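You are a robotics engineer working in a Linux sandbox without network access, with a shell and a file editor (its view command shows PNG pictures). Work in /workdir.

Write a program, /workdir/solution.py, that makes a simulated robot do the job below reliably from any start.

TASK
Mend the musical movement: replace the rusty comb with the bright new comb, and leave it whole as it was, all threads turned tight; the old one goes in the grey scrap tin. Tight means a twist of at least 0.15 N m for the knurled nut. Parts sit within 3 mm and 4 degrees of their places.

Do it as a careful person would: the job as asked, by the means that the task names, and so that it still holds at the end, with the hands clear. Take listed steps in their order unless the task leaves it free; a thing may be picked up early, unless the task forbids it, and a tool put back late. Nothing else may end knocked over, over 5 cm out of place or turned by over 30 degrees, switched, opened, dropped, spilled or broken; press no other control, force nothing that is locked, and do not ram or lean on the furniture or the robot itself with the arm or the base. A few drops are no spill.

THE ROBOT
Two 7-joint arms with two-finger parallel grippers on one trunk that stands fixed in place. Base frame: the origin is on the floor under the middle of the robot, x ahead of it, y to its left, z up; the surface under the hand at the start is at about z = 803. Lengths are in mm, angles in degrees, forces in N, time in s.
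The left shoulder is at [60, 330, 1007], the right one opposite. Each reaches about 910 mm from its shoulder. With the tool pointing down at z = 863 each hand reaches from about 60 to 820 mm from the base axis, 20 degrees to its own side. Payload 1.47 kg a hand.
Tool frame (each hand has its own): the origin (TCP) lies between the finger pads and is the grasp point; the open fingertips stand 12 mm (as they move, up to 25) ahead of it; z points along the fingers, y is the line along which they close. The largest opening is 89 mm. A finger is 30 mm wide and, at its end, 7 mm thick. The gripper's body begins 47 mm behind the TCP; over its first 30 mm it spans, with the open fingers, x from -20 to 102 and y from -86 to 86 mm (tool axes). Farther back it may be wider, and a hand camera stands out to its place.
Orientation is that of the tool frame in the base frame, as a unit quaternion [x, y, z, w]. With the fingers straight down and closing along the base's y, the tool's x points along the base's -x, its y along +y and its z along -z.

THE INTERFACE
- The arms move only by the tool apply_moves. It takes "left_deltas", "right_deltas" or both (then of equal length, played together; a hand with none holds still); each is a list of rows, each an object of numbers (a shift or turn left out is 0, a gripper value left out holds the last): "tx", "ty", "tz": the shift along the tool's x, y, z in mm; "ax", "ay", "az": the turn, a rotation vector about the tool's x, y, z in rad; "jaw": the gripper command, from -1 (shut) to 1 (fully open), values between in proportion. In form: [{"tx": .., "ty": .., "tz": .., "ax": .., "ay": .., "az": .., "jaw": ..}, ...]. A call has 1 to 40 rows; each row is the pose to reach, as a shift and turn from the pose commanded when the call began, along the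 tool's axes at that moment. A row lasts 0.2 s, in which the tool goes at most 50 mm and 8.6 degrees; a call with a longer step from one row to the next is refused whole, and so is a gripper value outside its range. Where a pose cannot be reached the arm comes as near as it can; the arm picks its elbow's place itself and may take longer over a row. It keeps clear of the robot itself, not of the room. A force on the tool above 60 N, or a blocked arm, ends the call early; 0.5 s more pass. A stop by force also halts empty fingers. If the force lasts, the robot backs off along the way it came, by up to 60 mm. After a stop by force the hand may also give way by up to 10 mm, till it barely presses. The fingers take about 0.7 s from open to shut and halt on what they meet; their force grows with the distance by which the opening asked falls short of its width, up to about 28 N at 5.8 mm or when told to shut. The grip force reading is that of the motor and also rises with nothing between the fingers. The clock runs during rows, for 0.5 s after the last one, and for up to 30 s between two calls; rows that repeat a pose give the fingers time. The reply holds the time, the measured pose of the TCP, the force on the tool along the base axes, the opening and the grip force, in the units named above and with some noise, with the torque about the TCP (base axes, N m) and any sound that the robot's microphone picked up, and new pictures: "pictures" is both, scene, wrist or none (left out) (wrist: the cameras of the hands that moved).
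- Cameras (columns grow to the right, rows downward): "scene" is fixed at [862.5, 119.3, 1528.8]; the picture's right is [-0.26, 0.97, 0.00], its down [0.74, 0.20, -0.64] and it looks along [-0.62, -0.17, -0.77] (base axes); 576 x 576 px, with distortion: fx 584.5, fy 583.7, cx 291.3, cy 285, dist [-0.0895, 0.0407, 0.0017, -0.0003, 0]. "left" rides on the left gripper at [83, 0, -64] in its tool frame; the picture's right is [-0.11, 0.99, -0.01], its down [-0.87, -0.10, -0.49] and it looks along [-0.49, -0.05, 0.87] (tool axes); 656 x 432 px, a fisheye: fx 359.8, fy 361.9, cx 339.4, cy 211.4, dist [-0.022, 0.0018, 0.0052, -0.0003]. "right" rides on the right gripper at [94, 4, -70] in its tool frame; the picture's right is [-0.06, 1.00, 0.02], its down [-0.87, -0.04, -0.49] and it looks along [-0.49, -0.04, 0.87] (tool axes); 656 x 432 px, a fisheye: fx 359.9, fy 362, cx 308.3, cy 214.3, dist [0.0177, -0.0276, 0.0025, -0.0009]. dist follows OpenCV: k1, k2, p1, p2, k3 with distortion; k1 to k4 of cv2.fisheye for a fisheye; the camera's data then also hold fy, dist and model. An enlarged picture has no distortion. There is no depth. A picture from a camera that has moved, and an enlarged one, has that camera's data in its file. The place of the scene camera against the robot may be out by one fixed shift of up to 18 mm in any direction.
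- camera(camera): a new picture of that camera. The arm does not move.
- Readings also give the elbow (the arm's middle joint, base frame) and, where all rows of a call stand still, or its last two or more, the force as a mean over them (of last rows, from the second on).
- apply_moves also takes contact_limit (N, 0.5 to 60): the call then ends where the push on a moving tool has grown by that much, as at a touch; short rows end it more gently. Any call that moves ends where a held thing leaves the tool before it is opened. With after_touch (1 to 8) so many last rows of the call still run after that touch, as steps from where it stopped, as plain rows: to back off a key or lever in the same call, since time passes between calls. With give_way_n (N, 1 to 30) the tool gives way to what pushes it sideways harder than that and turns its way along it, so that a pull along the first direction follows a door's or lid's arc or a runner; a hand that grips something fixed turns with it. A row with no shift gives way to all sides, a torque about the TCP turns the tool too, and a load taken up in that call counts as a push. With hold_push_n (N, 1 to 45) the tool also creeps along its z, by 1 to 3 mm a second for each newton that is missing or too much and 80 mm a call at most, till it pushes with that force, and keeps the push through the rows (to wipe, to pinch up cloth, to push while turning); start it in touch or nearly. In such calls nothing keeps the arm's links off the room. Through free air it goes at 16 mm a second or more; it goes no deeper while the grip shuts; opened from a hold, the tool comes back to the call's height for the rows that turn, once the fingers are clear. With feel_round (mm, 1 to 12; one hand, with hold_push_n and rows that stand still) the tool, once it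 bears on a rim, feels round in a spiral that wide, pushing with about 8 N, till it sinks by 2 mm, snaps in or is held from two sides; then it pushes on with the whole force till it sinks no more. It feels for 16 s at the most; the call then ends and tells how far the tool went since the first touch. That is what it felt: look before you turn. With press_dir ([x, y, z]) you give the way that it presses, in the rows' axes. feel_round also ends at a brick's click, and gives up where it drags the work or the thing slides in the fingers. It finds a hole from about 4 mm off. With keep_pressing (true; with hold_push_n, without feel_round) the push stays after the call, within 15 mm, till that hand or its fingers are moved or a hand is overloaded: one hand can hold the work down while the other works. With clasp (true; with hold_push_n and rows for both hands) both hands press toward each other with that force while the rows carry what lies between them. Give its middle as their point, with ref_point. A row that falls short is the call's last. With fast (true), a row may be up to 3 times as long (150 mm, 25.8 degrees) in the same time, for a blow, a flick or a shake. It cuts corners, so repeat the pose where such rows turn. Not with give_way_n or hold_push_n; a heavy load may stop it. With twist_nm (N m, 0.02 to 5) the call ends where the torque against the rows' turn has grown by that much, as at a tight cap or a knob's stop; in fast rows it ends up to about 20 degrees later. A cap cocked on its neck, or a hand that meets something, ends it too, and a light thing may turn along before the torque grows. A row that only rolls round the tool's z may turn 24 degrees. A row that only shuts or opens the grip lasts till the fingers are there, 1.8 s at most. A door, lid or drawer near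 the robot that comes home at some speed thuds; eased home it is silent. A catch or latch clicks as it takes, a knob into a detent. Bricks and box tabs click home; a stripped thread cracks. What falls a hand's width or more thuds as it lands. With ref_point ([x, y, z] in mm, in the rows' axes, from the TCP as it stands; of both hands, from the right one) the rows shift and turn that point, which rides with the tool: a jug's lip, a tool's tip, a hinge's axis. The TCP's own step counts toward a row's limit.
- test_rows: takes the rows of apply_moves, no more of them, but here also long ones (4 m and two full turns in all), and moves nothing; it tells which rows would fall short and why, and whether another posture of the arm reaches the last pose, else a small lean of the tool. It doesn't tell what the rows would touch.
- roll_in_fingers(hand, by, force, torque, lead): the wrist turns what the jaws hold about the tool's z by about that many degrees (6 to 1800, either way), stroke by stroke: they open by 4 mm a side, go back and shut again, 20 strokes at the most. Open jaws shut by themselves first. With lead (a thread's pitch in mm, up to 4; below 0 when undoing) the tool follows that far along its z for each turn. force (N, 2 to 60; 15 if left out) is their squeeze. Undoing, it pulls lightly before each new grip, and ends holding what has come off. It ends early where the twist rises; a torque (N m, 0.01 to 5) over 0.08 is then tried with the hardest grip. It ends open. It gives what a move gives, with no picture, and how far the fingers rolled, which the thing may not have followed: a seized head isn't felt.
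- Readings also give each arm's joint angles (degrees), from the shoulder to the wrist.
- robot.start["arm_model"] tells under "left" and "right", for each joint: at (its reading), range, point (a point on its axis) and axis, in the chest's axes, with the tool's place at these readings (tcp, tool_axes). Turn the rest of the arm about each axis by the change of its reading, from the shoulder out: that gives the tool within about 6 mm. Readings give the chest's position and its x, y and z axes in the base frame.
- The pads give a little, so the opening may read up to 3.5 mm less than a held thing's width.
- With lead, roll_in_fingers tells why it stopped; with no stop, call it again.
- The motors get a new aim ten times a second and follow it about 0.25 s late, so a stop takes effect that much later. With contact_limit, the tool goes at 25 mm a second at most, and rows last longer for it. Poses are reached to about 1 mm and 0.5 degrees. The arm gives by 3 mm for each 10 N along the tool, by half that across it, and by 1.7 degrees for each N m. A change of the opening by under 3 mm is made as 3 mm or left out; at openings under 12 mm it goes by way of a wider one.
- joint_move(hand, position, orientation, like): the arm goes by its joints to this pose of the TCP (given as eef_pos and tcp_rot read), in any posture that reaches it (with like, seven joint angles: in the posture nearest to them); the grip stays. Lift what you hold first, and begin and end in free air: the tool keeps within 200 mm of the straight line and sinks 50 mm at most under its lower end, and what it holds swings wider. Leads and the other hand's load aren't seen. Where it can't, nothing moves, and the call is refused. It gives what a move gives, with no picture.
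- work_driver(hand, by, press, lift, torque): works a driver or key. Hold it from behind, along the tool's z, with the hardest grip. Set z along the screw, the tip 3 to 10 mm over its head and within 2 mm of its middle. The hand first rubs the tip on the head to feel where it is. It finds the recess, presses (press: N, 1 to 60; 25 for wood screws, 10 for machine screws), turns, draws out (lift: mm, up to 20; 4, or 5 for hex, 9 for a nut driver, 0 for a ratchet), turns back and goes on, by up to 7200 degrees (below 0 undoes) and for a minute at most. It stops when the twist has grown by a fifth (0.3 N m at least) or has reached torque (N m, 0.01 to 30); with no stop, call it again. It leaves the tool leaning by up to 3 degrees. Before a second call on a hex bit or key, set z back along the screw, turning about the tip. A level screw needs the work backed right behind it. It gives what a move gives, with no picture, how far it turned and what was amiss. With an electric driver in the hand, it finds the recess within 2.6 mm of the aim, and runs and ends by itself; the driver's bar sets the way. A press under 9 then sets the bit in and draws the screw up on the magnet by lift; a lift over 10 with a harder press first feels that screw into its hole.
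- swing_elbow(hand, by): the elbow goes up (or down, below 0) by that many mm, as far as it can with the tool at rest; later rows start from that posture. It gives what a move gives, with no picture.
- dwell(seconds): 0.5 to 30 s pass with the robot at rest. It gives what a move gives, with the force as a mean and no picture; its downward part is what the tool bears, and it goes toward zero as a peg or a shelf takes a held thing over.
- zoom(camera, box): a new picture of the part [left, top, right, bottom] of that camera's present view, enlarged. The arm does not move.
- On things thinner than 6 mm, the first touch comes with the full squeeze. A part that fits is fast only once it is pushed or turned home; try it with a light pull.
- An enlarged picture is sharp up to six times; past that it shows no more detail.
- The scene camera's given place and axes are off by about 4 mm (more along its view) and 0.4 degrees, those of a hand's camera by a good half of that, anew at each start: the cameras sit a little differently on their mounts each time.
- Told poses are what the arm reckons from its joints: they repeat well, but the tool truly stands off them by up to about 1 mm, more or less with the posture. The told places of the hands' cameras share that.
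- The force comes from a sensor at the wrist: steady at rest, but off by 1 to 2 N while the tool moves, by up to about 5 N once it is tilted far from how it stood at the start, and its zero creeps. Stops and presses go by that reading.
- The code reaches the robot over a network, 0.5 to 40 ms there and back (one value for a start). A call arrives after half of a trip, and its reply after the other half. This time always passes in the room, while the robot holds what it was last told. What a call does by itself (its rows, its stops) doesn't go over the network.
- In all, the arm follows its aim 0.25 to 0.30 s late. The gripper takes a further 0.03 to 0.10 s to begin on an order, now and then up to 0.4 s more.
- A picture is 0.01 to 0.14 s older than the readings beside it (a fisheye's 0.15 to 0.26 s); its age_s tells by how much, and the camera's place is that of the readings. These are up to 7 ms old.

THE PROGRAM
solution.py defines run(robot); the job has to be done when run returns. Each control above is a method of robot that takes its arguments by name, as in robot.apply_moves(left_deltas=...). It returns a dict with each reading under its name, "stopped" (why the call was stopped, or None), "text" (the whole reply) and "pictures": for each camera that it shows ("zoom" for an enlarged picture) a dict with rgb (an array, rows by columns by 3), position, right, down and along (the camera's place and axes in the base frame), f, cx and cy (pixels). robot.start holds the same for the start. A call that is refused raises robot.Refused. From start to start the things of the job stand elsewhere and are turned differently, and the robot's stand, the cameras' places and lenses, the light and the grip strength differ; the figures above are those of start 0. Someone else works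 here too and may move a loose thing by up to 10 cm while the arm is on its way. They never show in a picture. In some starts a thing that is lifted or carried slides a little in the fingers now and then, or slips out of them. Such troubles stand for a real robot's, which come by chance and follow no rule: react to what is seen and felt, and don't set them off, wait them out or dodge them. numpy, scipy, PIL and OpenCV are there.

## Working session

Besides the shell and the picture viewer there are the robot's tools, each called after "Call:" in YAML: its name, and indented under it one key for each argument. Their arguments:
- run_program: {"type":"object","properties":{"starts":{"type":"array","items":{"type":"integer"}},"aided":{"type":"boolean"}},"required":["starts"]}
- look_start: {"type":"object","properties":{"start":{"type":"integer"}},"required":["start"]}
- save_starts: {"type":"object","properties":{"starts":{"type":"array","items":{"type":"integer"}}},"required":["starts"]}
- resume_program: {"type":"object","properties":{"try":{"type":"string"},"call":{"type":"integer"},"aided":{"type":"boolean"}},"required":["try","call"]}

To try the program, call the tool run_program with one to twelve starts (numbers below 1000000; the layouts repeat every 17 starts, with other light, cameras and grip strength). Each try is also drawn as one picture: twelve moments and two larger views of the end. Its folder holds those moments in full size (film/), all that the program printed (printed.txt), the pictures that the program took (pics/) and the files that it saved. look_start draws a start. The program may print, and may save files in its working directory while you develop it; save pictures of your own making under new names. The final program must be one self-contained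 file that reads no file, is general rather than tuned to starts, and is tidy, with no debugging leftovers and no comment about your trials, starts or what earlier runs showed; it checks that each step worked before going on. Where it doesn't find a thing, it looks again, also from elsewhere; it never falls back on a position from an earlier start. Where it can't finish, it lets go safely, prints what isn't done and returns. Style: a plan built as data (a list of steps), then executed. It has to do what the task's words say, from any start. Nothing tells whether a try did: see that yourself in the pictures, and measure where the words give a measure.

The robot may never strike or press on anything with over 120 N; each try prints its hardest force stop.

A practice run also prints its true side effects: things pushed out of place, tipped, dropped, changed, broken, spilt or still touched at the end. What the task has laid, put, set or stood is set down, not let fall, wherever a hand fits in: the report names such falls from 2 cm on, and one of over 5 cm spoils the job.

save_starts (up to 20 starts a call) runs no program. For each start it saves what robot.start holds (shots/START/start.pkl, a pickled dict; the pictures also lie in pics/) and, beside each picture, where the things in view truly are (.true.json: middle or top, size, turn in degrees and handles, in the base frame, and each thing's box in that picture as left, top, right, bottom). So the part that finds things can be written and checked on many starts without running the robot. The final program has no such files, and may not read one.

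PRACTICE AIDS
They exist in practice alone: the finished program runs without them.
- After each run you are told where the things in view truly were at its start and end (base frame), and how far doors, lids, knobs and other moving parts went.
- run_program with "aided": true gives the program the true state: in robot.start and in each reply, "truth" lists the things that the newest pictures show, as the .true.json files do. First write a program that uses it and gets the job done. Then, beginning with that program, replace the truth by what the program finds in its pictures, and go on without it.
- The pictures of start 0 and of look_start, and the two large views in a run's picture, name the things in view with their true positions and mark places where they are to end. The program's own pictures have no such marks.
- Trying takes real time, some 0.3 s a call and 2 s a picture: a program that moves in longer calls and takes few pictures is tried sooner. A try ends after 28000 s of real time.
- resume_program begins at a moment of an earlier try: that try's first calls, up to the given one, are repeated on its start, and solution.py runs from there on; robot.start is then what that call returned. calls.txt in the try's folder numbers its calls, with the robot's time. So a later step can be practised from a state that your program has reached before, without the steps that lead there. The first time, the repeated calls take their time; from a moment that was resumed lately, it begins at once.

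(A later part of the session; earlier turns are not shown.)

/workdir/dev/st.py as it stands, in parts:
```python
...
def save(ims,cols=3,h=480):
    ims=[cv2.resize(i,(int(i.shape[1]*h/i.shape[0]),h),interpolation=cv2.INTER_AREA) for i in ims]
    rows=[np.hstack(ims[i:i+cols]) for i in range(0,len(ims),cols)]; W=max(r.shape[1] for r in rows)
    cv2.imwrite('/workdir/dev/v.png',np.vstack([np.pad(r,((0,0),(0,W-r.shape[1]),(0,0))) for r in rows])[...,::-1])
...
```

```bash
cd /workdir/dev; cat parts/60_bench.py parts/50_table.py
```

```text
# ---------------------------------------------------------- what lies where

GOOD_FIT, CLEAR_FIT = 0.5, 0.6
# How far a guess may be off: x, y, z, three turns, size and width.
LYING = (2, 2, 0, 0, 0, 2, 0.003, 0)
SEATED = (0.3, 0.3, 0.3, 0.1, 0.1, 0.3, 0.002, 0)
THREADED = (0.2, 0.2, 2, 0.1, 0.1, 0, 0, 0)
JUST_GRIPPED = (3, 3, 0, 0, 1, 2, 0, 0)
SUNK_IN_HAND = (0.15, 0.6, 3, 0, 1, 1, 0, 0)
SWUNG_IN_HAND = (2, 0.6, 1.5, 0, 3, 1, 0, 0)
TUMBLED, SEEN_AGAIN = (3, 3, 4, 12, 12, 12, 0, 0), (0.6, 0.6, 0.6, 0, 0, 0, 0, 0)
UNMEASURED = (3, 3, 0, 0, 0, 2, 0.02, 0)
TIN_LYING = (2, 2, 0.5, 0, 0, 2, 0.025, 0.03)
SEEN_FROM_AFAR = (5, 5, 8, 0, 0, 3, 0.03, 0.03)


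class Bench:
    """The things of the job, kept up to date from pictures."""

    def __init__(self):
        self.movement, self.tin = Thing("movement", MOVEMENT), Thing("scrap tin", TIN)
        self.parts = {part.name: part for part in (
            Thing("cover", COVER, (0, 0, COVER_SEAT)),
            Thing("first nut", NUT, (STUD_X, STUD_Y, NUT_SEAT)),
            Thing("second nut", NUT, (-STUD_X, STUD_Y, NUT_SEAT)),
            Thing("clamp bar", BAR, (0, STUD_Y, BAR_SEAT)),
            Thing("rusty comb", comb_shape(RUST), (0, STUD_Y, COMB_SEAT)),
            Thing("new comb", comb_shape(STEEL), (0, STUD_Y, COMB_SEAT)))}
        for part in self.parts.values():
            if part.name != "new comb":
                part.carrier, part.local = self.movement, part.seat
        self.table, self.misses = None, []

    @property
    def things(self):
        return [t for t in (self.movement, self.tin, *self.parts.values())
                if t.local and (t.carrier is not self.movement or self.movement.local)]

    def carried_by(self, thing):
        return [part for part in self.parts.values() if part.carrier is thing]

    def relief(self, margin, without=None, strangers=True):
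        standing = [t for t in self.things if t is not without and not isinstance(t.carrier, Arm)]
        return self.table.relief([solid for thing in standing for solid in thing.solids()], margin, strangers)

    def stands_on_table(self, thing):
        return not thing.carrier and thing.pose.R[2, 2] > 0.9999 and abs(thing.pose.p[2] - self.table.z) < 0.01

    def lies_in_tin(self, thing):
        corners = thing.corners()
        return outside(corners, self.tin.pose, self.tin.limits).max() == 0 and corners[:, 2].max() < self.table.z + 24

    def lay_table_at(self, z):
        self.table.z = z
        for thing in self.things:
            if not thing.carrier:
                thing.rest_at(thing.pose.at_height(z))

    def resize(self, scale):
        self.movement.scale = np.ones(3) * scale
        for part in self.parts.values():
            part.scale = self.movement.scale
            if part.carrier is self.movement:
                part.local = part.seat

    def outline(self, thing):
        """The level edges of a thing, in its frame; the movement is seen together with its parts."""
        parts = self.carried_by(thing) if thing is self.movement else []
        return np.concatenate([thing.edges] + [part.local(part.edges[::2]) for part in parts])

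    def stud_edges(self, eye):
        """The comb's block and the sides of the studs, as seen from a point in the movement's frame."""
        edges = [rectangle(-37.9, 37.9, STUD_Y - 8.1, STUD_Y + 8.1, COMB_SEAT, 4, 1)]
        for x in (-STUD_X, STUD_X):
            foot = np.array([x, STUD_Y, COMB_SEAT + 2])
            side = 2.35 * unit(np.cross(UP, eye - foot))
            if np.linalg.norm((eye - foot)[:2]) > 40:
                edges += [segment(foot + s, foot + s + 24 * UP, 2) for s in (side, -side)]
        return np.concatenate(edges) * self.movement.scale

    def solids_beside(self, thing, opaque=False):
        return [solid for other in self.things if thing not in (other, other.carrier)
                for solid in other.solids(None, opaque)]

    def fit(self, views, thing, guess, spread, reaches=(1.6, 1.0, 0.6, 0.6), edges=None):
        """How well the thing fits near a guess, with its pose and the change of its size."""
        others, parts = self.solids_beside(thing, True), self.carried_by(thing)
        edges = self.outline(thing) if edges is None else edges
        if thing is self.movement:
            edges = np.concatenate([edges, self.stud_edges(guess.inverse()(views[0].pose.p))])
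        pivot = Pose()
        if isinstance(thing.carrier, Arm):
            pivot = Pose(UP * (thing.shape.grip[0] + 6), guess.R.T @ thing.carrier.pose.R)

        def posed(values):
            return guess @ pivot @ nudge(values) @ pivot.inverse(), 1 + values[6] + values[7] * np.array([0, 1, 0])

        def sights(values):
            pose, growth = posed(values)
            return [(view, pose(edges * growth)) for view in views]

        def solids(values):
            pose = posed(values)[0]
            carried = [solid for part in parts for solid in part.solids(pose @ part.local, True)]
            return others + thing.solids(pose, True) + carried

        values, share = fit_edges(sights, spread, reaches, solids, strict=spread is SEEN_AGAIN)
        return (share, *posed(values))

    def candidates(self, view, thing, guess, radius, turns, cell, count):
        """Likely poses of a thing within a radius and a turn of the guess, with their scores."""
        edges = self.outline(thing)
        step = np.degrees(1.6 * cell / np.abs(edges[..., 0]).max())
        turns = min(turns, thing.shape.period / 2)
        yaws = np.linspace(-turns, turns, 2 * int(np.ceil(turns / step)) + 1)
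        matches = match_edges(view, edges[::1 + len(edges) // 150], guess, radius, yaws, cell, 4 * count)
        others = [t for t in self.things if t is not thing and not t.carrier and t.shape.period == thing.shape.period]
        return [(score, pose) for score, pose in matches if thing.has_its_hue(view, pose)
                and (not self.table or self.table.at(self.table.inland, pose.p) > -10)
                and all(pose.distance_to(other.pose) > 14 for other in others)][:count]

    def best_fit(self, view, thing, guesses, radius, turns, spread):
        """The share of edges that fit, and the pose, where a thing fits best around some guesses."""
        cell = 2.0 if thing is self.tin else max(0.5 if thing.shape is NUT else 0.8, radius / 120)
        reaches = (2.5, 1.6, 1.0, 1.0) if thing is self.tin else (1.6, 1.0, 0.6, 0.6)
        found = [c for guess in guesses for c in self.candidates(view, thing, guess, radius, turns, cell, 4)]
        poses = [pose for score, pose in sorted(found, key=first)[-4:] if score > 0.75 * max(found, key=first)[0]]
        fits = [self.fit([view], thing, pose, spread, reaches) for pose in (thing.pose, *poses)]
        return max(fits if fits[0][0] > CLEAR_FIT else fits[1:], key=first, default=(0, None))[:2]

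    def recognise(self, view, thing, guesses=None, radius=12.0, turns=10.0):
        """Looks for a thing in a view; where it is found, its pose is brought up to date."""
        spread = TIN_LYING if thing is self.tin else LYING
        share, pose = self.best_fit(view, thing, guesses or [thing.pose], radius, turns, spread)
        if share > GOOD_FIT:
            thing.rest_at(pose, thing.carrier)
        return share > GOOD_FIT

    def is_overturned(self, view, thing):
        """Whether a close view shows a thing lying on its top; if so, its pose is brought up to date."""
        if not thing.shape.holds or thing.shape.twins:
            return False
        turned = thing.pose @ Pose(UP * thing.limits[1, 2], turn("y", 180))
        away = unit((thing.pose.p - view.pose.p) * [1, 1, 0])
        upright, *others = (self.fit([view], thing, guess, LYING, edges=thing.all_edges)
                            for guess in (thing.pose, *(turned.shifted(away * d) for d in (0, 2, 4))))
        share, pose, _ = max(others, key=first)
        overturned = share > upright[0] + 0.04
        if overturned:
            thing.rest_at(pose)
        return overturned

    def gauge(self, view, thing):
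        """Takes the pose of a thing just gripped, while its height is still known."""
        share, pose, _ = self.fit([view], thing, thing.pose, JUST_GRIPPED, (2.5, 1.6, 1.0, 0.6, 0.6))
        if share > GOOD_FIT:
            thing.rest_at(pose, thing.carrier)

    def recognise_held(self, view, thing):
        """Finds how a thing sits in the fingers, where it may have sunk or even swung."""
        tool = thing.carrier.pose
        share, pose, _ = max((self.fit([view], thing, thing.pose.shifted(-UP * sunk), SUNK_IN_HAND)
                              for sunk in (0, -2, 2, 4, 6, 8)), key=first)
        if share < GOOD_FIT + 0.2:
            hinge = tool @ Pose([0, 0, 18])
            guesses = [hinge @ nudge([0, 0, sunk, 0, angle, 0]) @ hinge.inverse() @ thing.pose
                       for sunk, angle in grid([0, 4], range(-36, 37, 6))]
            swung = self.best_fit(view, thing, guesses, 14, 6, SWUNG_IN_HAND)
            share, pose = swung if swung[0] > share + 0.08 else (share, pose)
        if share > GOOD_FIT:
            thing.rest_at(pose, thing.carrier)
        return share > GOOD_FIT

    def recognise_seated(self, view, part):
        """Whether a part is seen on its seat in the movement."""
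        seat = self.movement.pose @ part.seat
        if part.shape is NUT:
            fits = (self.fit([view], part, seat.shifted(UP * z), THREADED) for z in (0, 2, 4, 6))
            share, pose, _ = max(fits, key=first)
            seat = seat.at_height(pose.p[2])
        else:
            share, pose, _ = self.fit([view], part, seat, LYING if part.shape is COVER else SEATED)
            seat = level([*pose.p[:2], seat.p[2]], pose.yaw) if part.shape is COVER else seat
        there = share > GOOD_FIT and part.has_its_hue(view, pose)
        if there:
            part.rest_at(seat, self.movement)
        return there

    def support(self, part, pose):
        """How far the points of a part would lie above the table and outside other things."""
        points = pose(part.all_edges[:, 0])
        return np.minimum(gap_to(points, self.solids_beside(part)), points[:, 2] - self.table.z)

    def may_lie_at(self, part, pose):
        """Whether a part would neither float there nor stick in something."""
        gaps = self.support(part, pose)
        on_table = self.table.at(self.table.inland, pose.p) > -10 and part.corners(pose)[:, 2].min() > self.table.z - 8
        return on_table and gaps.min() < 5 and np.mean(gaps < -3) < 0.3

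    def tumbled_guesses(self, views, part, middle, radius):
        """The likeliest poses of a part that may lie any way up, on the table or on other things."""
        centre, size = part.limits.mean(0), part.limits[1, 0]
        cell, turns, templates = 1.2 + size / 32, [], []
        for pitch, roll in part.shape.tumbles:
            tipped = Pose(R=turn("y", pitch) @ turn("x", roll)) @ Pose(-centre)
            edges = tipped(part.all_edges)
            edges = edges[in_sight(UP * 1e4, edges.mean(1), part.solids(tipped, True))]
            edges = edges[np.linspace(0, len(edges) - 1, 60).astype(int)]
            for yaw in np.arange(0, part.shape.period or 360, np.degrees(1.6 * cell / size)):
                turns.append(level([0, 0, 0], yaw) @ tipped)
                templates.append(edges @ turn("z", yaw).T)
        solids = self.solids_beside(part) + [(other.pose, other.limits + [[-2], [2]]) for other in self.things
                                             if other is not part and other.shape is part.shape]
        matches = match_in_space(views, templates, middle, radius, 62 + centre[2], cell, solids)
        guesses, axes = [], [0, 2] if part.shape.period else [2]
        for index in np.argsort([-score for score, _ in matches])[:600]:
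            pose = turns[index].shifted(matches[index][1])
            rivals = [other for other in guesses if np.linalg.norm(pose(centre) - other(centre)) < 4 * cell]
            novel = all(np.sum(pose.R * other.R, 0)[axes].min() < 0.88 for other in rivals)
            if novel and len(rivals) < 10 and self.may_lie_at(part, pose):
                guesses.append(pose)
        return [pose for pose in guesses if any(part.has_its_hue(view, pose) for view in views)][:30]

    def likeness(self, views, part, guess):
        """How much the views look like a part near a guess, and its pose there."""
        edges = part.all_edges
        pose = self.fit(views, part, guess, TUMBLED, (3, 2, 1.5, 1.0), edges)[1]
        if not self.may_lie_at(part, pose):
            return 0, pose
        share = np.mean(sorted(self.fit([view], part, pose, SEEN_AGAIN, (1.0, 0.6), edges)[0] for view in views)[1:])
        if share > GOOD_FIT and not part.shape.clear:
            points = pose(np.concatenate([points for _, points in part.shape.faces]) * part.scale)
            plain = np.concatenate([view.plainness(points)[view.sees(points, part.solids(pose))] for view in views])
            share -= 0.4 * max(0, 0.6 - np.mean([*plain, 0.5]))
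        return share + 0.06 * part.shape.clear - 0.02 * np.clip(abs(self.support(part, pose).min()) - 1, 0, 3), pose

    def recognise_tumbled(self, views, part, middle, radius, least):
        """Looks for a part in views from several sides; where it is found, its pose is brought up to date."""
        centre, guesses = Pose(part.limits.mean(0)), [part.pose, *self.tumbled_guesses(views, part, middle, radius)]
        best = max((self.likeness(views, part, guess) for guess in guesses), key=first)
        guesses = [best[1] @ centre @ Pose(R=turn("x", roll)) @ centre.inverse() for roll in (-18, -9, 9, 18)]
        share, pose = max(best, *(self.likeness(views, part, guess) for guess in guesses), key=first)
        if share > least:
            self.come_to_rest(part, part.twin_nearest(pose))
        return share > least

    def come_to_rest(self, part, pose):
        """Notes where a part has fallen: upright on the table, onto its seat, or anyhow."""
        seat = self.movement.pose @ part.seat
        off, is_nut = seat.inverse() @ pose, part.shape is NUT
        upright = pose.R[2, 2] > 0 and pose.tilt < (15 if is_nut else 6)
        if upright and pose.p[2] < self.table.z + 2.2:
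            part.rest_at(level([*pose.p[:2], self.table.z], pose.yaw))
        elif upright and np.hypot(*off.p[:2]) < 2.5 and (off.p[2] < 8 if is_nut else off.p[2] < 3 and abs(off.yaw) < 3):
            part.rest_at(seat.at_height(pose.p[2]) if is_nut else seat, self.movement)
        else:
            part.rest_at(pose)

    def discover(self, views, thing, z):
        """Takes the likeliest pose of a thing in views from high up; tells whether there is one."""
        cell = float(np.clip(thing.limits[1, 0] / 30, 1.2, 2.5))
        found = [c for view in views
                 for c in self.candidates(view, thing, Pose([*view.pose.p[:2], z]), 230, 180, cell, 2)]
        score, pose = max(found, key=first, default=(0, None))
        if score > 0.25:
            thing.rest_at(pose)
        return score > 0.25

    def triangulate(self, views, thing):
        """Fits a thing in several views; tells the height at which it lies."""
        spread = SEEN_FROM_AFAR if thing is self.tin else (*SEEN_FROM_AFAR[:7], 0)
        thing.rest_at(self.fit(views, thing, thing.pose, spread, (7, 5, 3, 2, 1.5))[1])
        return thing.pose.p[2]

    def measure_movement(self, view):
        """Finds the movement's size and pose, either way round, in a close view; tells whether it is there."""
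        movement, fits = self.movement, []
        for way in (0, 180):
            guess, trials = movement.pose @ level([0, 0, 0], way), []
            for scale in np.arange(0.92, 1.11, 0.02):
                self.resize(scale)
                trials += [(*c, scale) for c in self.candidates(view, movement, guess, 20, 8, 1.2, 1)]
            _, guess, scale = max(trials, key=first, default=(0, guess, 1.0))
            self.resize(scale)
            share, pose, growth = self.fit([view], movement, guess, UNMEASURED)
            fits.append((share, pose, scale * growth))
        share, pose, scale = max(fits, key=first)
        self.resize(scale if share > GOOD_FIT else 1.0)
        if share > GOOD_FIT:
            movement.rest_at(pose)
        return share > GOOD_FIT

    # Goals are lists of an orientation, the points where it may be had, and their costs.

    def free_spots(self, thing):
        """Where a thing can stand on the bare table, with room for the fingers."""
        table = self.table
        kept = [(t.pose, t.finger_room) for t in self.things if t.shape.grip and t is not thing and not t.carrier]
        taken = np.maximum(self.relief(0, thing), table.relief(kept, 0))
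        room = ndimage.distance_transform_edt(taken < table.z + 1) * table.CELL
        away = np.linalg.norm(table.points - self.movement.pose([0, STUD_Y, 0]), axis=-1)
        near = ((room > 15) & (table.firm > 15) & (away < 380))[::2, ::2]
        points, away = table.points[::2, ::2][near] * [1, 1, 0] + UP * table.z, away[::2, ::2][near]
        sole = lattice(thing.limits * [1, 1, 0], 13)
        with_fingers = np.concatenate([sole, lattice(thing.finger_room * [1, 1, 0], 13)])
        goals = []
        for yaw in self.movement.pose.yaw + np.arange(0, 360, 12):
            R = turn("z", yaw)
            gap = table.at(room, points[:, None] + with_fingers @ R.T).min(1) - 6 * thing.shape.clear
            rim = table.at(table.firm, points[:, None] + sole @ R.T).min(1)
            costs = 0.4 * away + 6 * np.maximum(0, 22 - gap) + np.interp(rim, [0, 40, 110], [350, 100, 0])
            good = (gap > 5) & (rim > 10)
            goals.append((R, points[good], costs[good]))
        return goals

    def seats(self, part):
        seat = self.movement.pose @ part.seat
        yaws = range(0, 360, 15) if part.shape is NUT else [0]
        return [(seat.R @ turn("z", yaw), seat.p[None], np.zeros(1)) for yaw in yaws]

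    def spots_in_tin(self, comb):
        """Where a comb can be put on the tin's floor: flat or, to reach farther, edge first."""
        goals, inner = [], self.tin.limits[1, :2] - 6
        middles = grid(np.arange(-36, 37, 4), np.arange(-24, 25, 4), [3])
        for yaw, toward, tilt in np.concatenate([grid(range(0, 360, 15), [0], [0]),
                                                 grid(range(0, 360, 15), range(0, 360, 45), [8, 16])]):
            R = turn("z", toward) @ turn("x", tilt) @ turn("z", yaw - toward)
            corners = comb.corners(Pose(R=R))
            low, high = corners.min(0), corners.max(0)
            gap = (inner - np.abs(middles[:, :2]) - (high - low)[:2] / 2).min(1)
            points = self.tin.pose(middles - [*(low + high)[:2] / 2, low[2]])
            goals.append((self.tin.pose.R @ R, points[gap > 7], 8 * (20 - gap[gap > 7]) + 15 * tilt - 10 * low[2]))
        return goals


# -------------------------------------------------------------------- table

def disc(radius):
    return np.hypot(*np.ogrid[-radius:radius + 1, -radius:radius + 1]) <= radius + 0.3


def middle_value(layers):
    """The median over layers that have gaps; infinite where fewer than two tell."""
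    count = np.isfinite(layers).sum(0)
    middle = np.take_along_axis(np.sort(layers, 0), count[None] // 2, 0)[0]
    return np.where(count >= 2, middle, np.inf)


def joined_to(seeds, mask):
    """The larger patches of a mask that reach the seeds."""
    labels = ndimage.label(mask)[0]
    return mask & np.isin(labels, labels[seeds]) & (np.bincount(labels.ravel())[labels] > 150)


def outside(points, frame, limits):
    """How far points lie outside a level box, as seen from above."""
    local = frame.inverse()(points)[..., :2]
    return np.linalg.norm(local - np.clip(local, limits[0, :2], limits[1, :2]), axis=-1)


class Table:
    """A map of the table top: where it is bare, and how tall the strange things on it may be."""

    CELL, CORNER, CELLS = 3.0, np.array([120.0, -720.0]), (330, 480)
    SLIM, BULKY = 40.0, 128.0

    def __init__(self, views, z, things):
        self.z = z
        axes = [self.CORNER[k] + self.CELL * np.arange(self.CELLS[k]) for k in (0, 1)]
        self.points = grid(*axes, [z]).reshape(*self.CELLS, 3)
        gap = np.min([outside(self.points, *solid) for thing in things for solid in thing.solids()[:2]], 0)
        strangeness = middle_value([self.strangeness(view, (gap > 15) & (gap < 40)) for view in views])
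        plain = ndimage.binary_opening(strangeness < 1, disc(2))
        joined = joined_to(gap < 22, plain)
        self.inland = self.distance_from_rim(joined | (gap == 0))
        known = np.isfinite(strangeness) & (self.inland > 9)
        doubtful = known & ~plain & (gap > 20)
        strange = ndimage.binary_dilation(doubtful & (strangeness > 1.7), iterations=12, mask=doubtful)
        bulky = ndimage.distance_transform_edt(strange) * self.CELL > 27
        self.heights = np.maximum(self.SLIM * strange, self.BULKY * ndimage.binary_dilation(bulky, disc(7), 2))
        # The floor may look much like the table, so only a stricter outline counts as quite firm.
        sure = joined_to(gap < 30, ndimage.median_filter(strangeness, footprint=disc(4)) < 0.68) & joined
        bare = known & ~strange & (ndimage.binary_dilation(joined, disc(4)) | (gap <= 20))
        within = self.distance_from_rim(sure | (gap == 0)) + 4
        self.firm = bare * np.clip(within, np.minimum(self.inland / 4, 25), self.inland)

    def strangeness(self, view, border):
        """How unlike the bare top each cell looks in one view; 1 is the limit."""
        seen = ndimage.binary_erosion(view.sees(self.points[::3, ::3])).repeat(3, 0).repeat(3, 1)
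        if (seen & border).sum() < 300:
            return np.full(self.CELLS, np.nan)
        colours = np.log(view.colours(self.points, 1.0) + 0.1)
        colours -= np.median(colours[seen & border], 0)
        light = colours.mean(-1)
        hue = np.linalg.norm(colours - light[..., None], axis=-1)
        slope = np.linalg.norm(np.dstack([cv2.Sobel(colours, -1, *order) / 8 for order in ((0, 1), (1, 0))]), axis=-1)
        return np.where(seen, np.max([hue / 0.17, abs(light - 0.1) / 0.6, slope / 0.085], 0), np.nan)

    def distance_from_rim(self, top):
        """The table ends where its known top has a long straight border."""
        hull = cv2.approxPolyDP(cv2.convexHull(self.points[top][:, :2].astype(np.float32)), 8, True)[:, 0]
        beside, middle = ndimage.binary_dilation(top, disc(4)), self.points[top].mean(0)[:2]
        inland = np.full(self.CELLS, 1000.0)
        for a, b in zip(hull, np.roll(hull, 1, 0)):
            if np.linalg.norm(b - a) > 100 and self.at(beside, np.linspace(a, b, 40)).mean() > 0.55:
                normal = unit(b - a)[::-1] * [1, -1]
                inland = np.minimum(inland, (self.points[..., :2] - a) @ normal * np.sign((middle - a) @ normal))
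        return inland

    def at(self, layer, points):
        cells = np.round((points[..., :2] - self.CORNER) / self.CELL)
        cells = np.clip(cells, 0, np.subtract(self.CELLS, 1)).astype(int)
        return layer[cells[..., 0], cells[..., 1]]

    def relief(self, solids, margin, strangers=True):
        """The height of what stands on the table, each solid widened by the margin."""
        relief = (self.z + self.heights * strangers).astype(np.float32)
        for frame, limits in solids:
            corners = frame(grid(*(limits + np.outer([-margin, margin], [1, 1, 0])).T))
            outline = cv2.convexHull(np.round((corners[:, 1::-1] - self.CORNER[::-1]) / self.CELL).astype(np.int32))
            relief = np.maximum(relief, cv2.fillConvexPoly(np.zeros_like(relief), outline, corners[:, 2].max()))
        return relief

    def clearance(self, relief, points):
        return np.min(points[:, 2] - self.at(relief, points))

    def shun(self, point, radius):
        self.firm = np.minimum(self.firm, 3 * (np.linalg.norm((self.points - point)[..., :2], axis=-1) - radius))
```

```bash
cd /workdir; python3 -c "
from PIL import Image
import glob
ns=(295,300,310,313,317,320,323,326,343,346,349,352,356,359,378,381,385,388,391,394,417,420,423,426)
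W=Image.new('RGB',(1800,1200))
for i,n in enumerate(ns):
    im=Image.open('runs/032_start209/pics/%d_zoom.png'%n); im.thumbnail((300,300)); W.paste(im,(i%6*300,i//6*300))
W.save('dev/v.png')
"; sed -n '240,380p' runs/032_start209/calls.txt | awk '{printf "%s:%s%s ", $1,$2,($4=="zoom"?"Z":"")}'
```

```text
240:462.6 241:462.7Z 242:465.7 243:470.3 244:470.3Z 245:472.4 246:473.6 247:475.9 248:476.9 249:478.7 250:480.6 251:480.7Z 252:485.7 253:485.7Z 254:486.6 255:491.8 256:491.8Z 257:493.2 258:495.8 259:496.9 260:497.0Z 261:498.0 262:500.3 263:501.5 264:503.4 265:504.8 266:509.0 267:511.7 268:514.4 269:515.6 270:515.6Z 271:520.0 272:520.8 273:520.8Z 274:527.6 275:528.4 276:528.4Z 277:541.7 278:542.5 279:542.5Z 280:546.9 281:547.6 282:547.7Z 283:554.5 284:555.3 285:555.3Z 286:561.6 287:565.0 288:566.1 289:569.9 290:571.4 291:572.5 292:576.8 293:578.0 294:582.0 295:583.0 296:584.8 297:586.9 298:591.7 299:592.9 300:592.9Z 301:597.3 302:598.1 303:598.1Z 304:605.0 305:605.7 306:605.8Z 307:620.0 308:620.8 309:620.8Z 310:625.2 311:626.0 312:626.0Z 313:632.8 314:633.6 315:633.6Z 316:641.2 317:646.5 318:649.4 319:650.5 320:654.4 321:655.6 322:659.2 323:659.9 324:661.9 325:665.6 326:668.2 327:670.1 328:671.3 329:674.9 330:679.1 331:681.9 332:682.6 333:682.7Z 334:687.1 335:687.8 336:687.9Z 337:694.7 338:695.5 339:695.5Z 340:709.6 341:710.4 342:710.4Z 343:714.8 344:715.6 345:715.6Z 346:722.5 347:723.2 348:723.3Z 349:731.5 350:736.9 351:739.3 352:740.4 353:744.6 354:745.8 355:748.7 356:750.2 357:751.8 358:758.6 359:759.8 360:762.5 361:763.5 362:764.4 363:766.8 364:768.4 365:772.7 366:775.1 367:777.9 368:778.6 369:778.7Z 370:783.1 371:783.8 372:783.9Z 373:790.7 374:791.4 375:791.5Z 376:804.9 377:805.6 378:805.7Z 379:810.1 380:810.9 
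```

View /workdir/dev/v.png

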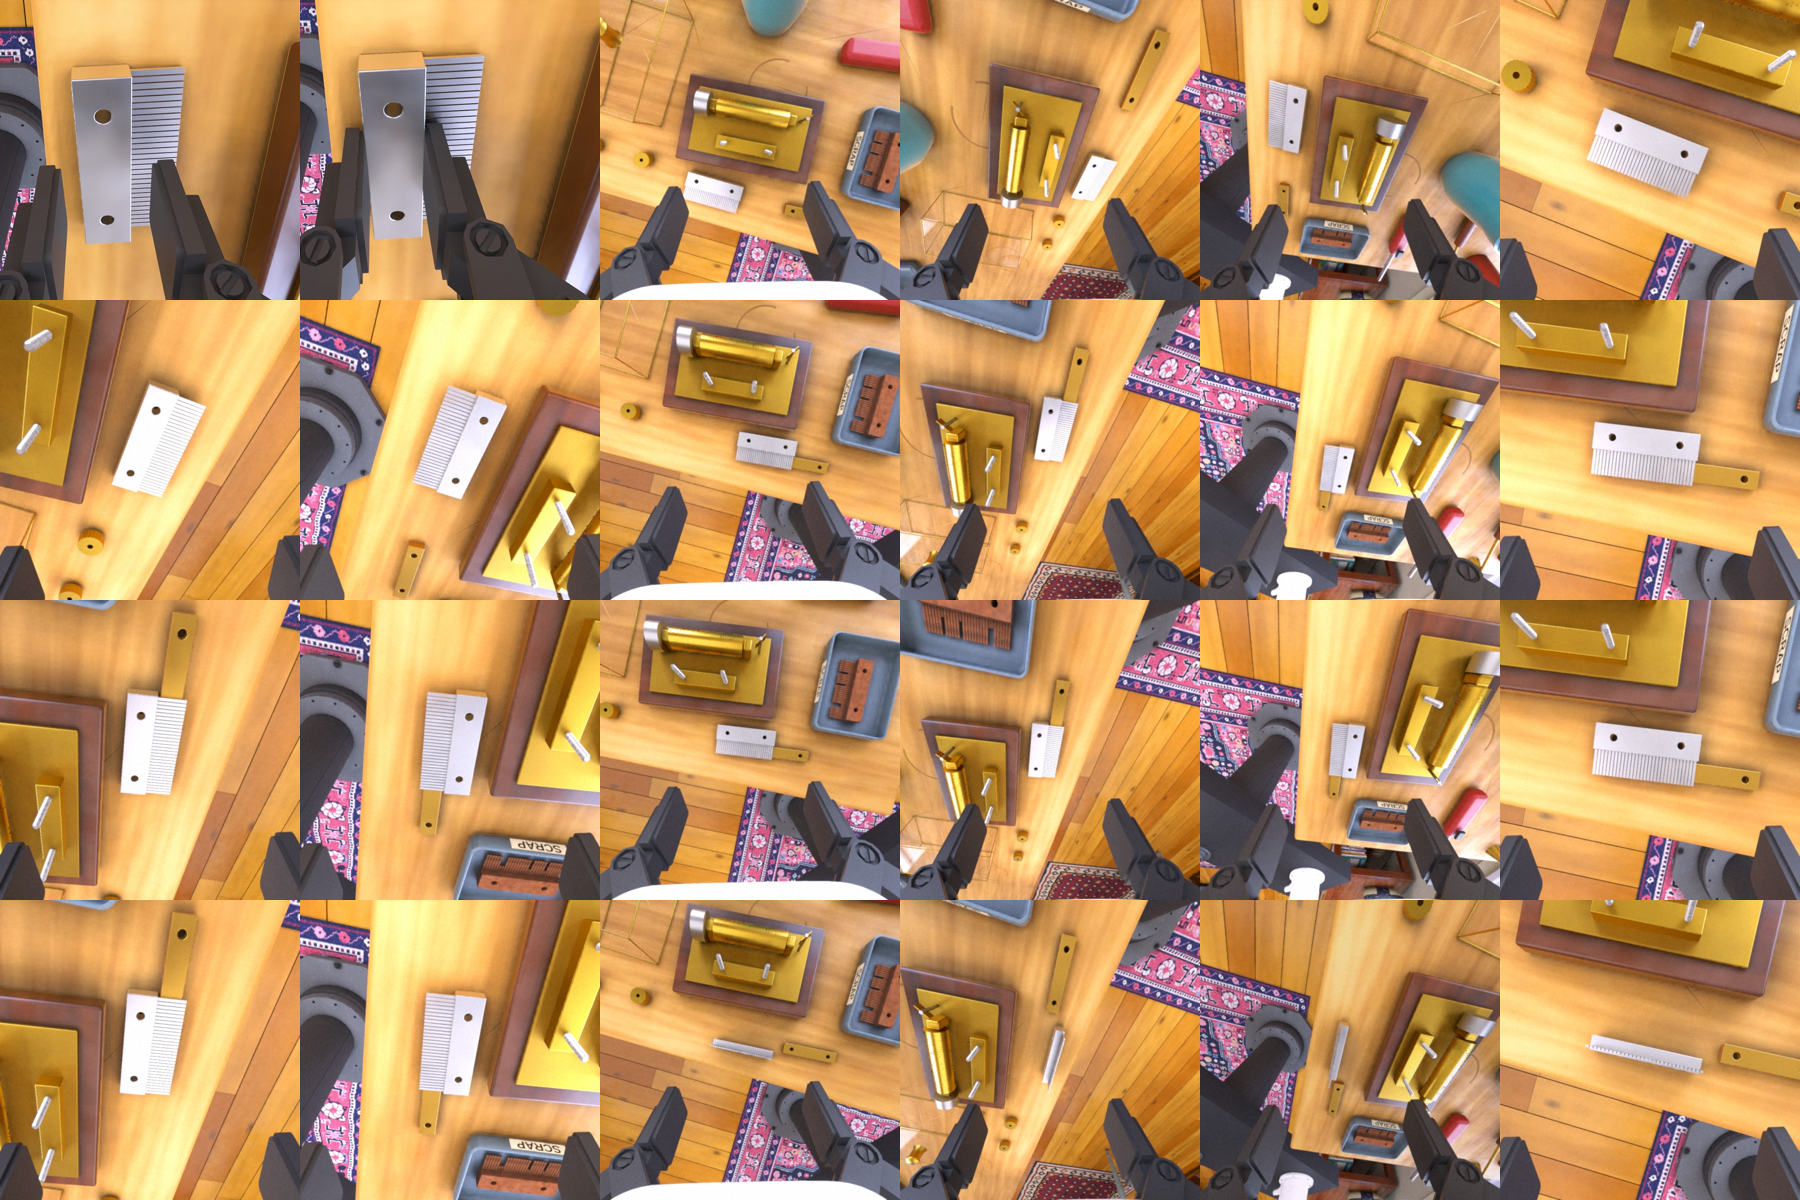

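```bash
cd /workdir; python3 -c "
from PIL import Image
import glob,re
ns=sorted(int(re.findall(r'(\d+)_zoom',f)[0]) for f in glob.glob('runs/032_start209/pics/*_zoom.png'))
ns=[n for n in ns if n>=429][:24]; print(ns)
W=Image.new('RGB',(1800,1200))
for i,n in enumerate(ns):
    im=Image.open('runs/032_start209/pics/%d_zoom.png'%n); im.thumbnail((300,300)); W.paste(im,(i%6*300,i//6*300))
W.save('dev/v.png')
"; sed -n '380,700p' runs/032_start209/calls.txt | awk '{printf "%s", ($4=="zoom"?"Z":".")}'
```

```text
[429, 433, 436, 439, 442, 449, 452, 455, 461, 464, 468, 471, 474, 477, 484, 487, 490, 493, 496, 499, 506, 509, 512, 535]
.Z..Z..Z..Z..Z.....Z..Z..Z.....Z..Z..Z..Z..Z..Z.....Z..Z..Z..Z..Z..Z.....Z..Z..Z.....................Z..Z..Z..Z..Z..Z..Z...Z..ZZ........Z..Z..Z..Z..Z..Z..Z..Z..Z.....Z..Z..Z.....Z..Z..Z..Z..Z..Z.....Z..Z..Z..Z..Z..Z.....Z..Z..Z..Z..Z..Z.....Z..Z..Z.....Z..Z..Z.....Z..Z..Z..Z..Z..Z..Z..Z..Z.....Z..Z..Z.....Z..Z..Z.....Z.
```

View /workdir/dev/v.png

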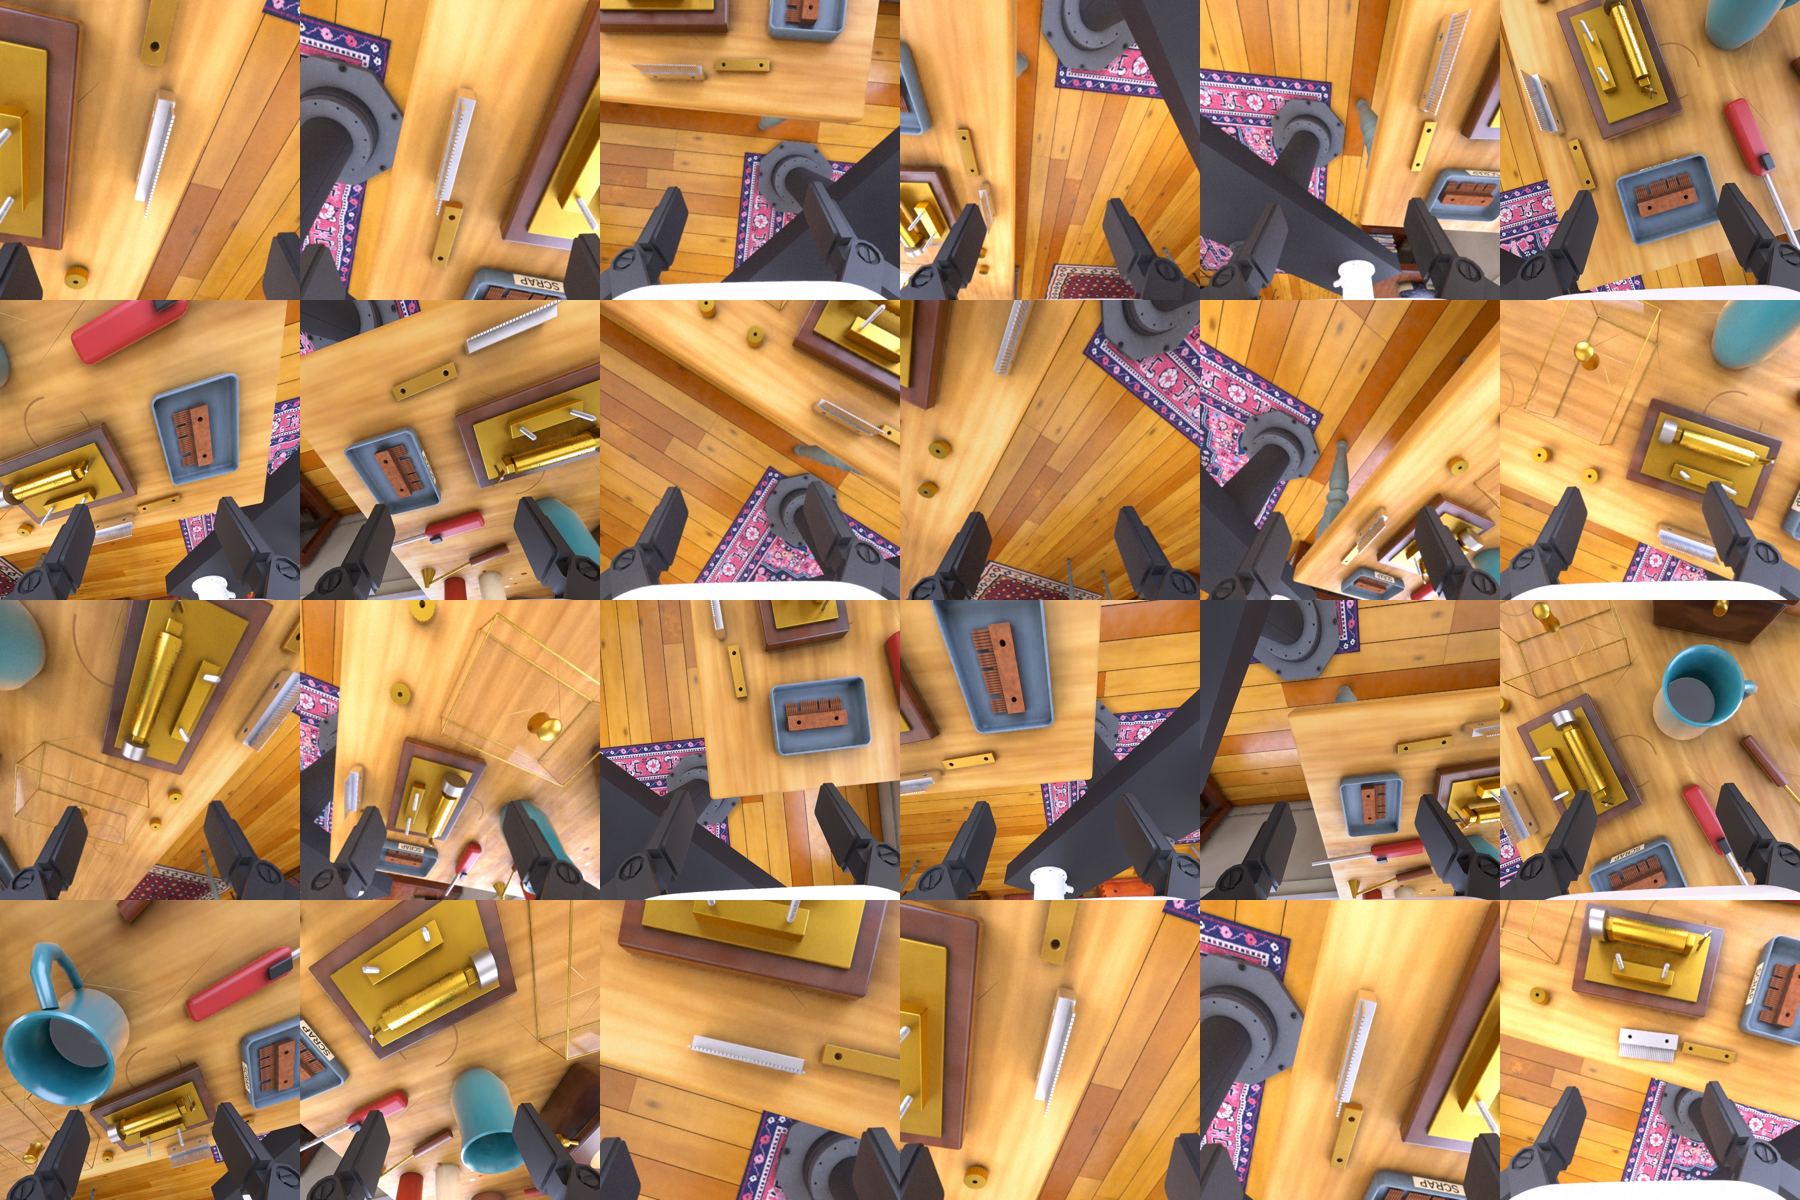

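```bash
cd /workdir; python3 -c "
from PIL import Image
import glob,re
ns=sorted(int(re.findall(r'(\d+)_zoom',f)[0]) for f in glob.glob('runs/032_start209/pics/*_zoom.png'))
ns=[n for n in ns if n>=552][:12]; print(ns)
W=Image.new('RGB',(1600,1200))
for i,n in enumerate(ns):
    im=Image.open('runs/032_start209/pics/%d_zoom.png'%n); im.thumbnail((400,400)); W.paste(im,(i%4*400,i//4*400))
W.save('dev/v.png')
"; cat dev/parts/35_arm.py
```

```text
[554, 558, 561, 562, 571, 574, 577, 581, 584, 587, 590, 593]


# --------------------------------------------------------------------- arms

ROUGH_TABLE_HEIGHT = 803.0
FULL_OPENING = 89.0
WRIST_BEHIND, WRIST_ASIDE = 247.0, 76.0     # from the TCP to the middle of the wrist
UPPER_ARM, FOREARM, FOREARM_KINK = 298.0, 351.0, 13.0
LEAST_STRETCH, EASY_STRETCH, FULL_STRETCH = 200.0, 630.0, 640.0     # from the shoulder to that middle
FULL_ROLL = 160.0
READY_JOINTS = [30, 20, 0, 90, 0, 70, 0]    # elbow up, all joints far from their limits
RESTING_JOINTS = [10, -45, 0, 118, 0, 100, -90]
WIDEST_ZOOM = 216                           # pixels to each side
ROW_KEYS = ("tx", "ty", "tz", "ax", "ay", "az")
FINGER_EDGES = np.concatenate([edge * [1, side, 1] for side in (-1, 1) for edge in (
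    segment([14.6, 52.6, 9.6], [14.6, 52.6, -2.4], 0.7), segment([14.6, 47.5, 11.2], [14.6, 50.5, 11.2], 0.5),
    segment([9.6, 44.4, 10.3], [-10.4, 44.4, 10.3], 1), segment([-14.0, 44.4, 5.6], [-14.0, 44.4, -14.4], 1.5))])


def hand_boxes(opening):
    """The room that fingers, camera and wrist take, in the tool frame."""
    pad, tip = opening / 2, tips_ahead(opening)
    return [box(-x, x, side * (pad + inner), side * (pad + outer), back, tip - front) for side in (-1, 1)
            for x, inner, outer, back, front in ((15, 0, 8, tip - 38, 0), (12, 0, 15, tip - 45, 8),
                                                 (16, -3, 26, -60, 36), (18, -8, 42, -77, 52))
            ] + [box(-22, 24, -60, 60, -80, -44), box(-62, 45, -64, 64, -250, -77), box(58, 118, -32, 32, -130, -44)]


@lru_cache(maxsize=64)
def hand_points(opening, pitch=13, back=-135):
    points = np.concatenate([lattice(limits, pitch) for limits in hand_boxes(opening) if limits[1, 2] > back])
    return points[points[:, 2] > back]


def tips_ahead(opening):
    """How far the fingertips stand ahead of the TCP."""
    return np.interp(opening, [0, 15, 22, 32, 50, 70, 89], [24.5, 25.0, 25.0, 24.5, 22.4, 18.3, 12.0])


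class Arm:
    """One arm with its camera, moved by poses in the base frame."""

    def __init__(self, robot, side):
        self.robot, self.side = robot, side
        self.shoulder = np.add(robot.start["chest position"], robot.start["arm_model"][side]["point"][0])
        self.outward = np.sign(self.shoulder[1])
        self.note(robot.start)
        self.aim, self.grip, self.held, self.resting = self.pose, None, None, False
        self.lens = View(robot.start["pictures"][side])
        self.lens.pose = self.pose.inverse() @ self.lens.pose
        self.lens_error, self.idle_twist, self.fell_short, self.unreached = np.zeros(3), 0.0, False, []

    def note(self, reply):
        self.reply = reply
        self.pose = Pose(self.reading("eef_pos"), Rotation.from_quat(self.reading("tcp_rot")).as_matrix())
        self.opening = self.reading("opening")

    def reading(self, name):
        return self.reply[f"{self.side}_{name}"]

    def bearing(self, p):
        return heading(np.subtract(p[:2], self.shoulder[:2]))

    def stretch(self, pose):
        """The least distance from shoulder to wrist that this tool pose needs."""
        axis = pose.R[:, 2]
        to_wrist = pose.p - WRIST_BEHIND * axis - self.shoulder
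        return np.hypot(to_wrist @ axis, np.linalg.norm(np.cross(to_wrist, axis), axis=-1) - WRIST_ASIDE)

    def bend(self, pose):
        """Roughly the angle between forearm and tool, with the elbow up; a straight wrist cannot steer."""
        to_wrist, stretch = pose.p - WRIST_BEHIND * pose.R[:, 2] - self.shoulder, self.stretch(pose)
        at_wrist = np.arccos(np.clip((stretch ** 2 + FOREARM ** 2 - UPPER_ARM ** 2) / (2 * FOREARM * stretch), -1, 1))
        dip = at_wrist + np.radians(FOREARM_KINK) - np.arcsin(np.clip(to_wrist[..., 2] / stretch, -1, 1))
        along = np.cos(dip) * (unit(to_wrist * [1, 1, 0]) @ pose.R[:, 2]) - np.sin(dip) * pose.R[2, 2]
        return np.degrees(np.arccos(np.clip(along, -1, 1)))

    def wrist_points(self, pose):
        """The underside of the wrist at a tool pose."""
        axis = pose.R[:, 2]
        behind = pose.p - WRIST_BEHIND * axis
        aside = unit(np.cross(axis, np.cross(self.shoulder - behind, axis)))
        return behind + WRIST_ASIDE * aside + lattice(box(-55, 55, -55, 55, -50, -50), 22)

    def tangled(self):
        """Whether the arm has wound itself toward the limits of its joints."""
        return self.fell_short or max(np.abs(self.reading("joint angles"))[[0, 2, 4]]) > 125

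    def drawn_in(self, pose, limit=EASY_STRETCH):
        """The pose, shifted level in line with the shoulder until it is within reach."""
        inward = unit((self.shoulder - pose.p) * [1, 1, 0])
        for _ in range(8):
            stretch = self.stretch(pose)
            pose = pose.shifted(inward * (stretch - np.clip(stretch, LEAST_STRETCH - 10, limit)))
        return pose

    def coordinates(self, pose):
        """Position, roll of the wrist from the middle of its range, and tilt of a tool pose."""
        yaw, tilt = pose.spin()
        return np.r_[pose.p, wrap(yaw - self.bearing(pose.p)), tilt]

    def pose_at(self, c):
        tilt = Rotation.from_rotvec([c[4], c[5], 0], degrees=True).as_matrix()
        return Pose(c[:3], tilt @ downward(c[:3], c[3] + self.bearing(c)).R)

    def roll(self, pose):
        return self.coordinates(pose)[3]

    def line(self, start, goal, step):
        """Poses, one to a row, on a way that keeps the wrist within its range."""
        a, b = self.coordinates(start), self.coordinates(goal)
        poses = [self.pose_at(a + (b - a) * t) for t in np.linspace(0, 1, 7)]
        fastest = 6 * max(u.angle_to(v) for u, v in zip(poses, poses[1:]))
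        count = int(np.ceil(max(start.distance_to(goal) / step, fastest / 7.5, 1)))
        return [self.pose_at(a + (b - a) * k / count) for k in range(1, count + 1)]

    def screwing(self, degrees, pace, pitch):
        """Poses that roll the tool, counterclockwise from above, and follow a thread."""
        angles = np.linspace(0, degrees, int(np.ceil(max(abs(degrees) / pace, 1))) + 1)[1:]
        return [self.aim @ level([0, 0, -pitch * angle / 360], -angle) for angle in angles]

    def facing(self, point, distance, roll=0, lean=30):
        """The tool pose in which the camera looks at a point; straight down, unless told otherwise."""
        tool = downward([0, 0, 0], self.bearing(point) + roll, lean)
        return tool.shifted(point - tool(self.lens.pose.p + turn("y", -30) @ UP * distance))

    def play(self, poses, opening=None, **options):
        """Runs through the poses; tells why the move was stopped, or None."""
        for begin in range(0, len(poses), 40):
            chunk, rows, turned = poses[begin:begin + 40], [], np.zeros(3)
            for pose in chunk:
                step = self.aim.inverse() @ pose
                short = Rotation.from_matrix(step.R).as_rotvec()
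                turned = short - 2 * np.pi * unit(short) if np.linalg.norm(short - turned) > np.pi else short
                rows.append(dict(zip(ROW_KEYS, np.round(np.r_[step.p, turned], 5).tolist())))
            if opening is not None:
                rows[0]["jaw"] = float(np.clip(2 * opening / FULL_OPENING - 1, -1, 1))
            self.note(self.robot.apply_moves(**{f"{self.side}_deltas": rows}, **options))
            stopped, goal = self.reply["stopped"], chunk[-1]
            if not stopped and (self.pose.distance_to(goal) > 8 or self.pose.angle_to(goal) > 4):
                stopped, self.fell_short = "it fell short", True
                self.unreached.append(poses[-1])
            unturned = self.aim.angle_to(goal) < 0.05 and self.pose.angle_to(goal) < 0.8
            self.aim = Pose(self.pose.p, goal.R if unturned else self.pose.R) if stopped else goal
            self.check_grip()
            if stopped:
                return stopped
        return None

    def check_grip(self):
        if self.held and self.opening < 0.4 * self.grip.width:
            thing, self.held = self.held, None
            thing.rest_at(thing.pose)
            thing.lost = True
            raise Trouble(f"the {thing.name} slipped out of the fingers")

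    def follow(self, poses, **options):
        stopped = self.play(poses, **options)
        if stopped:
            raise Trouble(f"the {self.side} arm was stopped: {stopped}")

    def move(self, goal, step=35.0, **options):
        self.follow(self.line(self.aim, goal, step) + [goal] * 2, **options)

    def swing_to(self, goal, joints):
        """Goes to a pose by its joints, into the posture nearest to the given one."""
        self.note(self.robot.joint_move(hand=self.side, position=goal.p.tolist(), like=joints,
                                        orientation=Rotation.from_matrix(goal.R).as_quat().tolist()))
        self.aim, self.fell_short = self.pose if self.reply["stopped"] else goal, False
        self.check_grip()

    def rest(self):
        """Takes the hand up and out of the way."""
        if self.resting:
            return
        raised = self.drawn_in(self.aim.at_height(max(self.aim.p[2], ROUGH_TABLE_HEIGHT + 190)))
        aside = self.pose_at([300, 420 * self.outward, ROUGH_TABLE_HEIGHT + 350, -100 * self.outward, 0, 0])
        self.play(self.line(self.aim, raised, 35) + [raised] * 2)
        if self.tangled() or self.play(self.line(self.aim, aside, 35) + [aside] * 2):
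            self.swing_to(aside, RESTING_JOINTS)
        self.resting = True

    def get_ready(self):
        """Brings a resting or tangled arm over the table, into the posture that it works in."""
        if self.tangled():
            self.rest()
        if self.resting:
            self.resting, bearing = False, -self.outward * READY_JOINTS[0]
            ahead = downward(level(self.shoulder, bearing)([540, 0, 0]), bearing)
            self.swing_to(ahead.at_height(ROUGH_TABLE_HEIGHT + 215), READY_JOINTS)

    def feel(self, shift, limit, step=2.0):
        """Shifts the tool until it meets something; tells whether it did."""
        return self.feel_along([self.aim.shifted(shift)], limit, step)

    def feel_along(self, corners, limit, step=2.0):
        poses = [pose for a, b in zip([self.aim, *corners], corners) for pose in self.line(a, b, step)]
        return bool(self.play(poses, contact_limit=limit))

    def bear_on(self, depth, limit=3):
        """Goes down until it meets something and rests lightly on that; tells whether it did."""
        met = self.feel(-UP * depth, limit)
        if met:
            self.follow([self.aim.shifted(-UP * 2)] * 2)
        return met

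    def set_jaws(self, opening):
        self.play([self.aim], opening)

    def settle(self, goal, tolerance=0.45):
        """Trims the pose until the fingertips stand where they should."""
        if self.pose.angle_to(goal) > 0.8:
            self.aim = self.pose
            self.move(goal)
        tips = [0, 0, 20]
        for _ in range(6):
            error = goal(tips) - self.pose(tips)
            size = np.linalg.norm(error * [1, 1, 0.4])
            if size < tolerance:
                break
            self.follow([self.aim.shifted(error * (1 - 0.25 / size))] * 2)
        self.aim = Pose(goal.p, self.aim.R)

    def view_of(self, picture):
        hand = [(self.pose, limits + [[-1], [1]]) for limits in hand_boxes(self.opening)]
        return View(picture, self.pose.R @ self.lens_error, hand)

    def look(self, points=None):
        """A picture of the hand's camera, enlarged around these points."""
        if points is None:
            return self.view_of(self.robot.camera(camera=self.side)["pictures"][self.side])
        pixels, middle = (self.lens.project(self.pose.inverse()(p))[0] for p in (points, points.mean(0)))
        middle = np.clip(middle, WIDEST_ZOOM, self.lens.size - WIDEST_ZOOM)
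        low = np.clip(pixels.min(0) - 8, middle - WIDEST_ZOOM, middle + WIDEST_ZOOM - 110)
        high = np.clip(pixels.max(0) + 8, low + 110, middle + WIDEST_ZOOM)
        frame = np.r_[low, high].round().astype(int).tolist()
        return self.view_of(self.robot.zoom(camera=self.side, box=frame)["pictures"]["zoom"])

    def calibrate(self, views, poses):
        """Finds where the camera truly sits from where it sees the open fingers."""
        whole, trials = [View(view.picture) for view in views], []
        for guess in grid([-2, 2], [-1.5, 1.5], [-4, 0, 4]):
            shift, share = fit_edges(lambda d: [(v, pose(FINGER_EDGES - guess - d)) for v, pose in zip(whole, poses)],
                                     [3, 3, 3], (4, 2.5, 1.5, 0.8, 0.6))
            trials.append((share, guess + shift))
        share, self.lens_error = max(trials, key=first)
        if share < 0.55:
            raise Trouble(f"the {self.side} camera does not show its fingers clearly")
        return [View(view.picture, pose.R @ self.lens_error, view.hand) for view, pose in zip(views, poses)]
```

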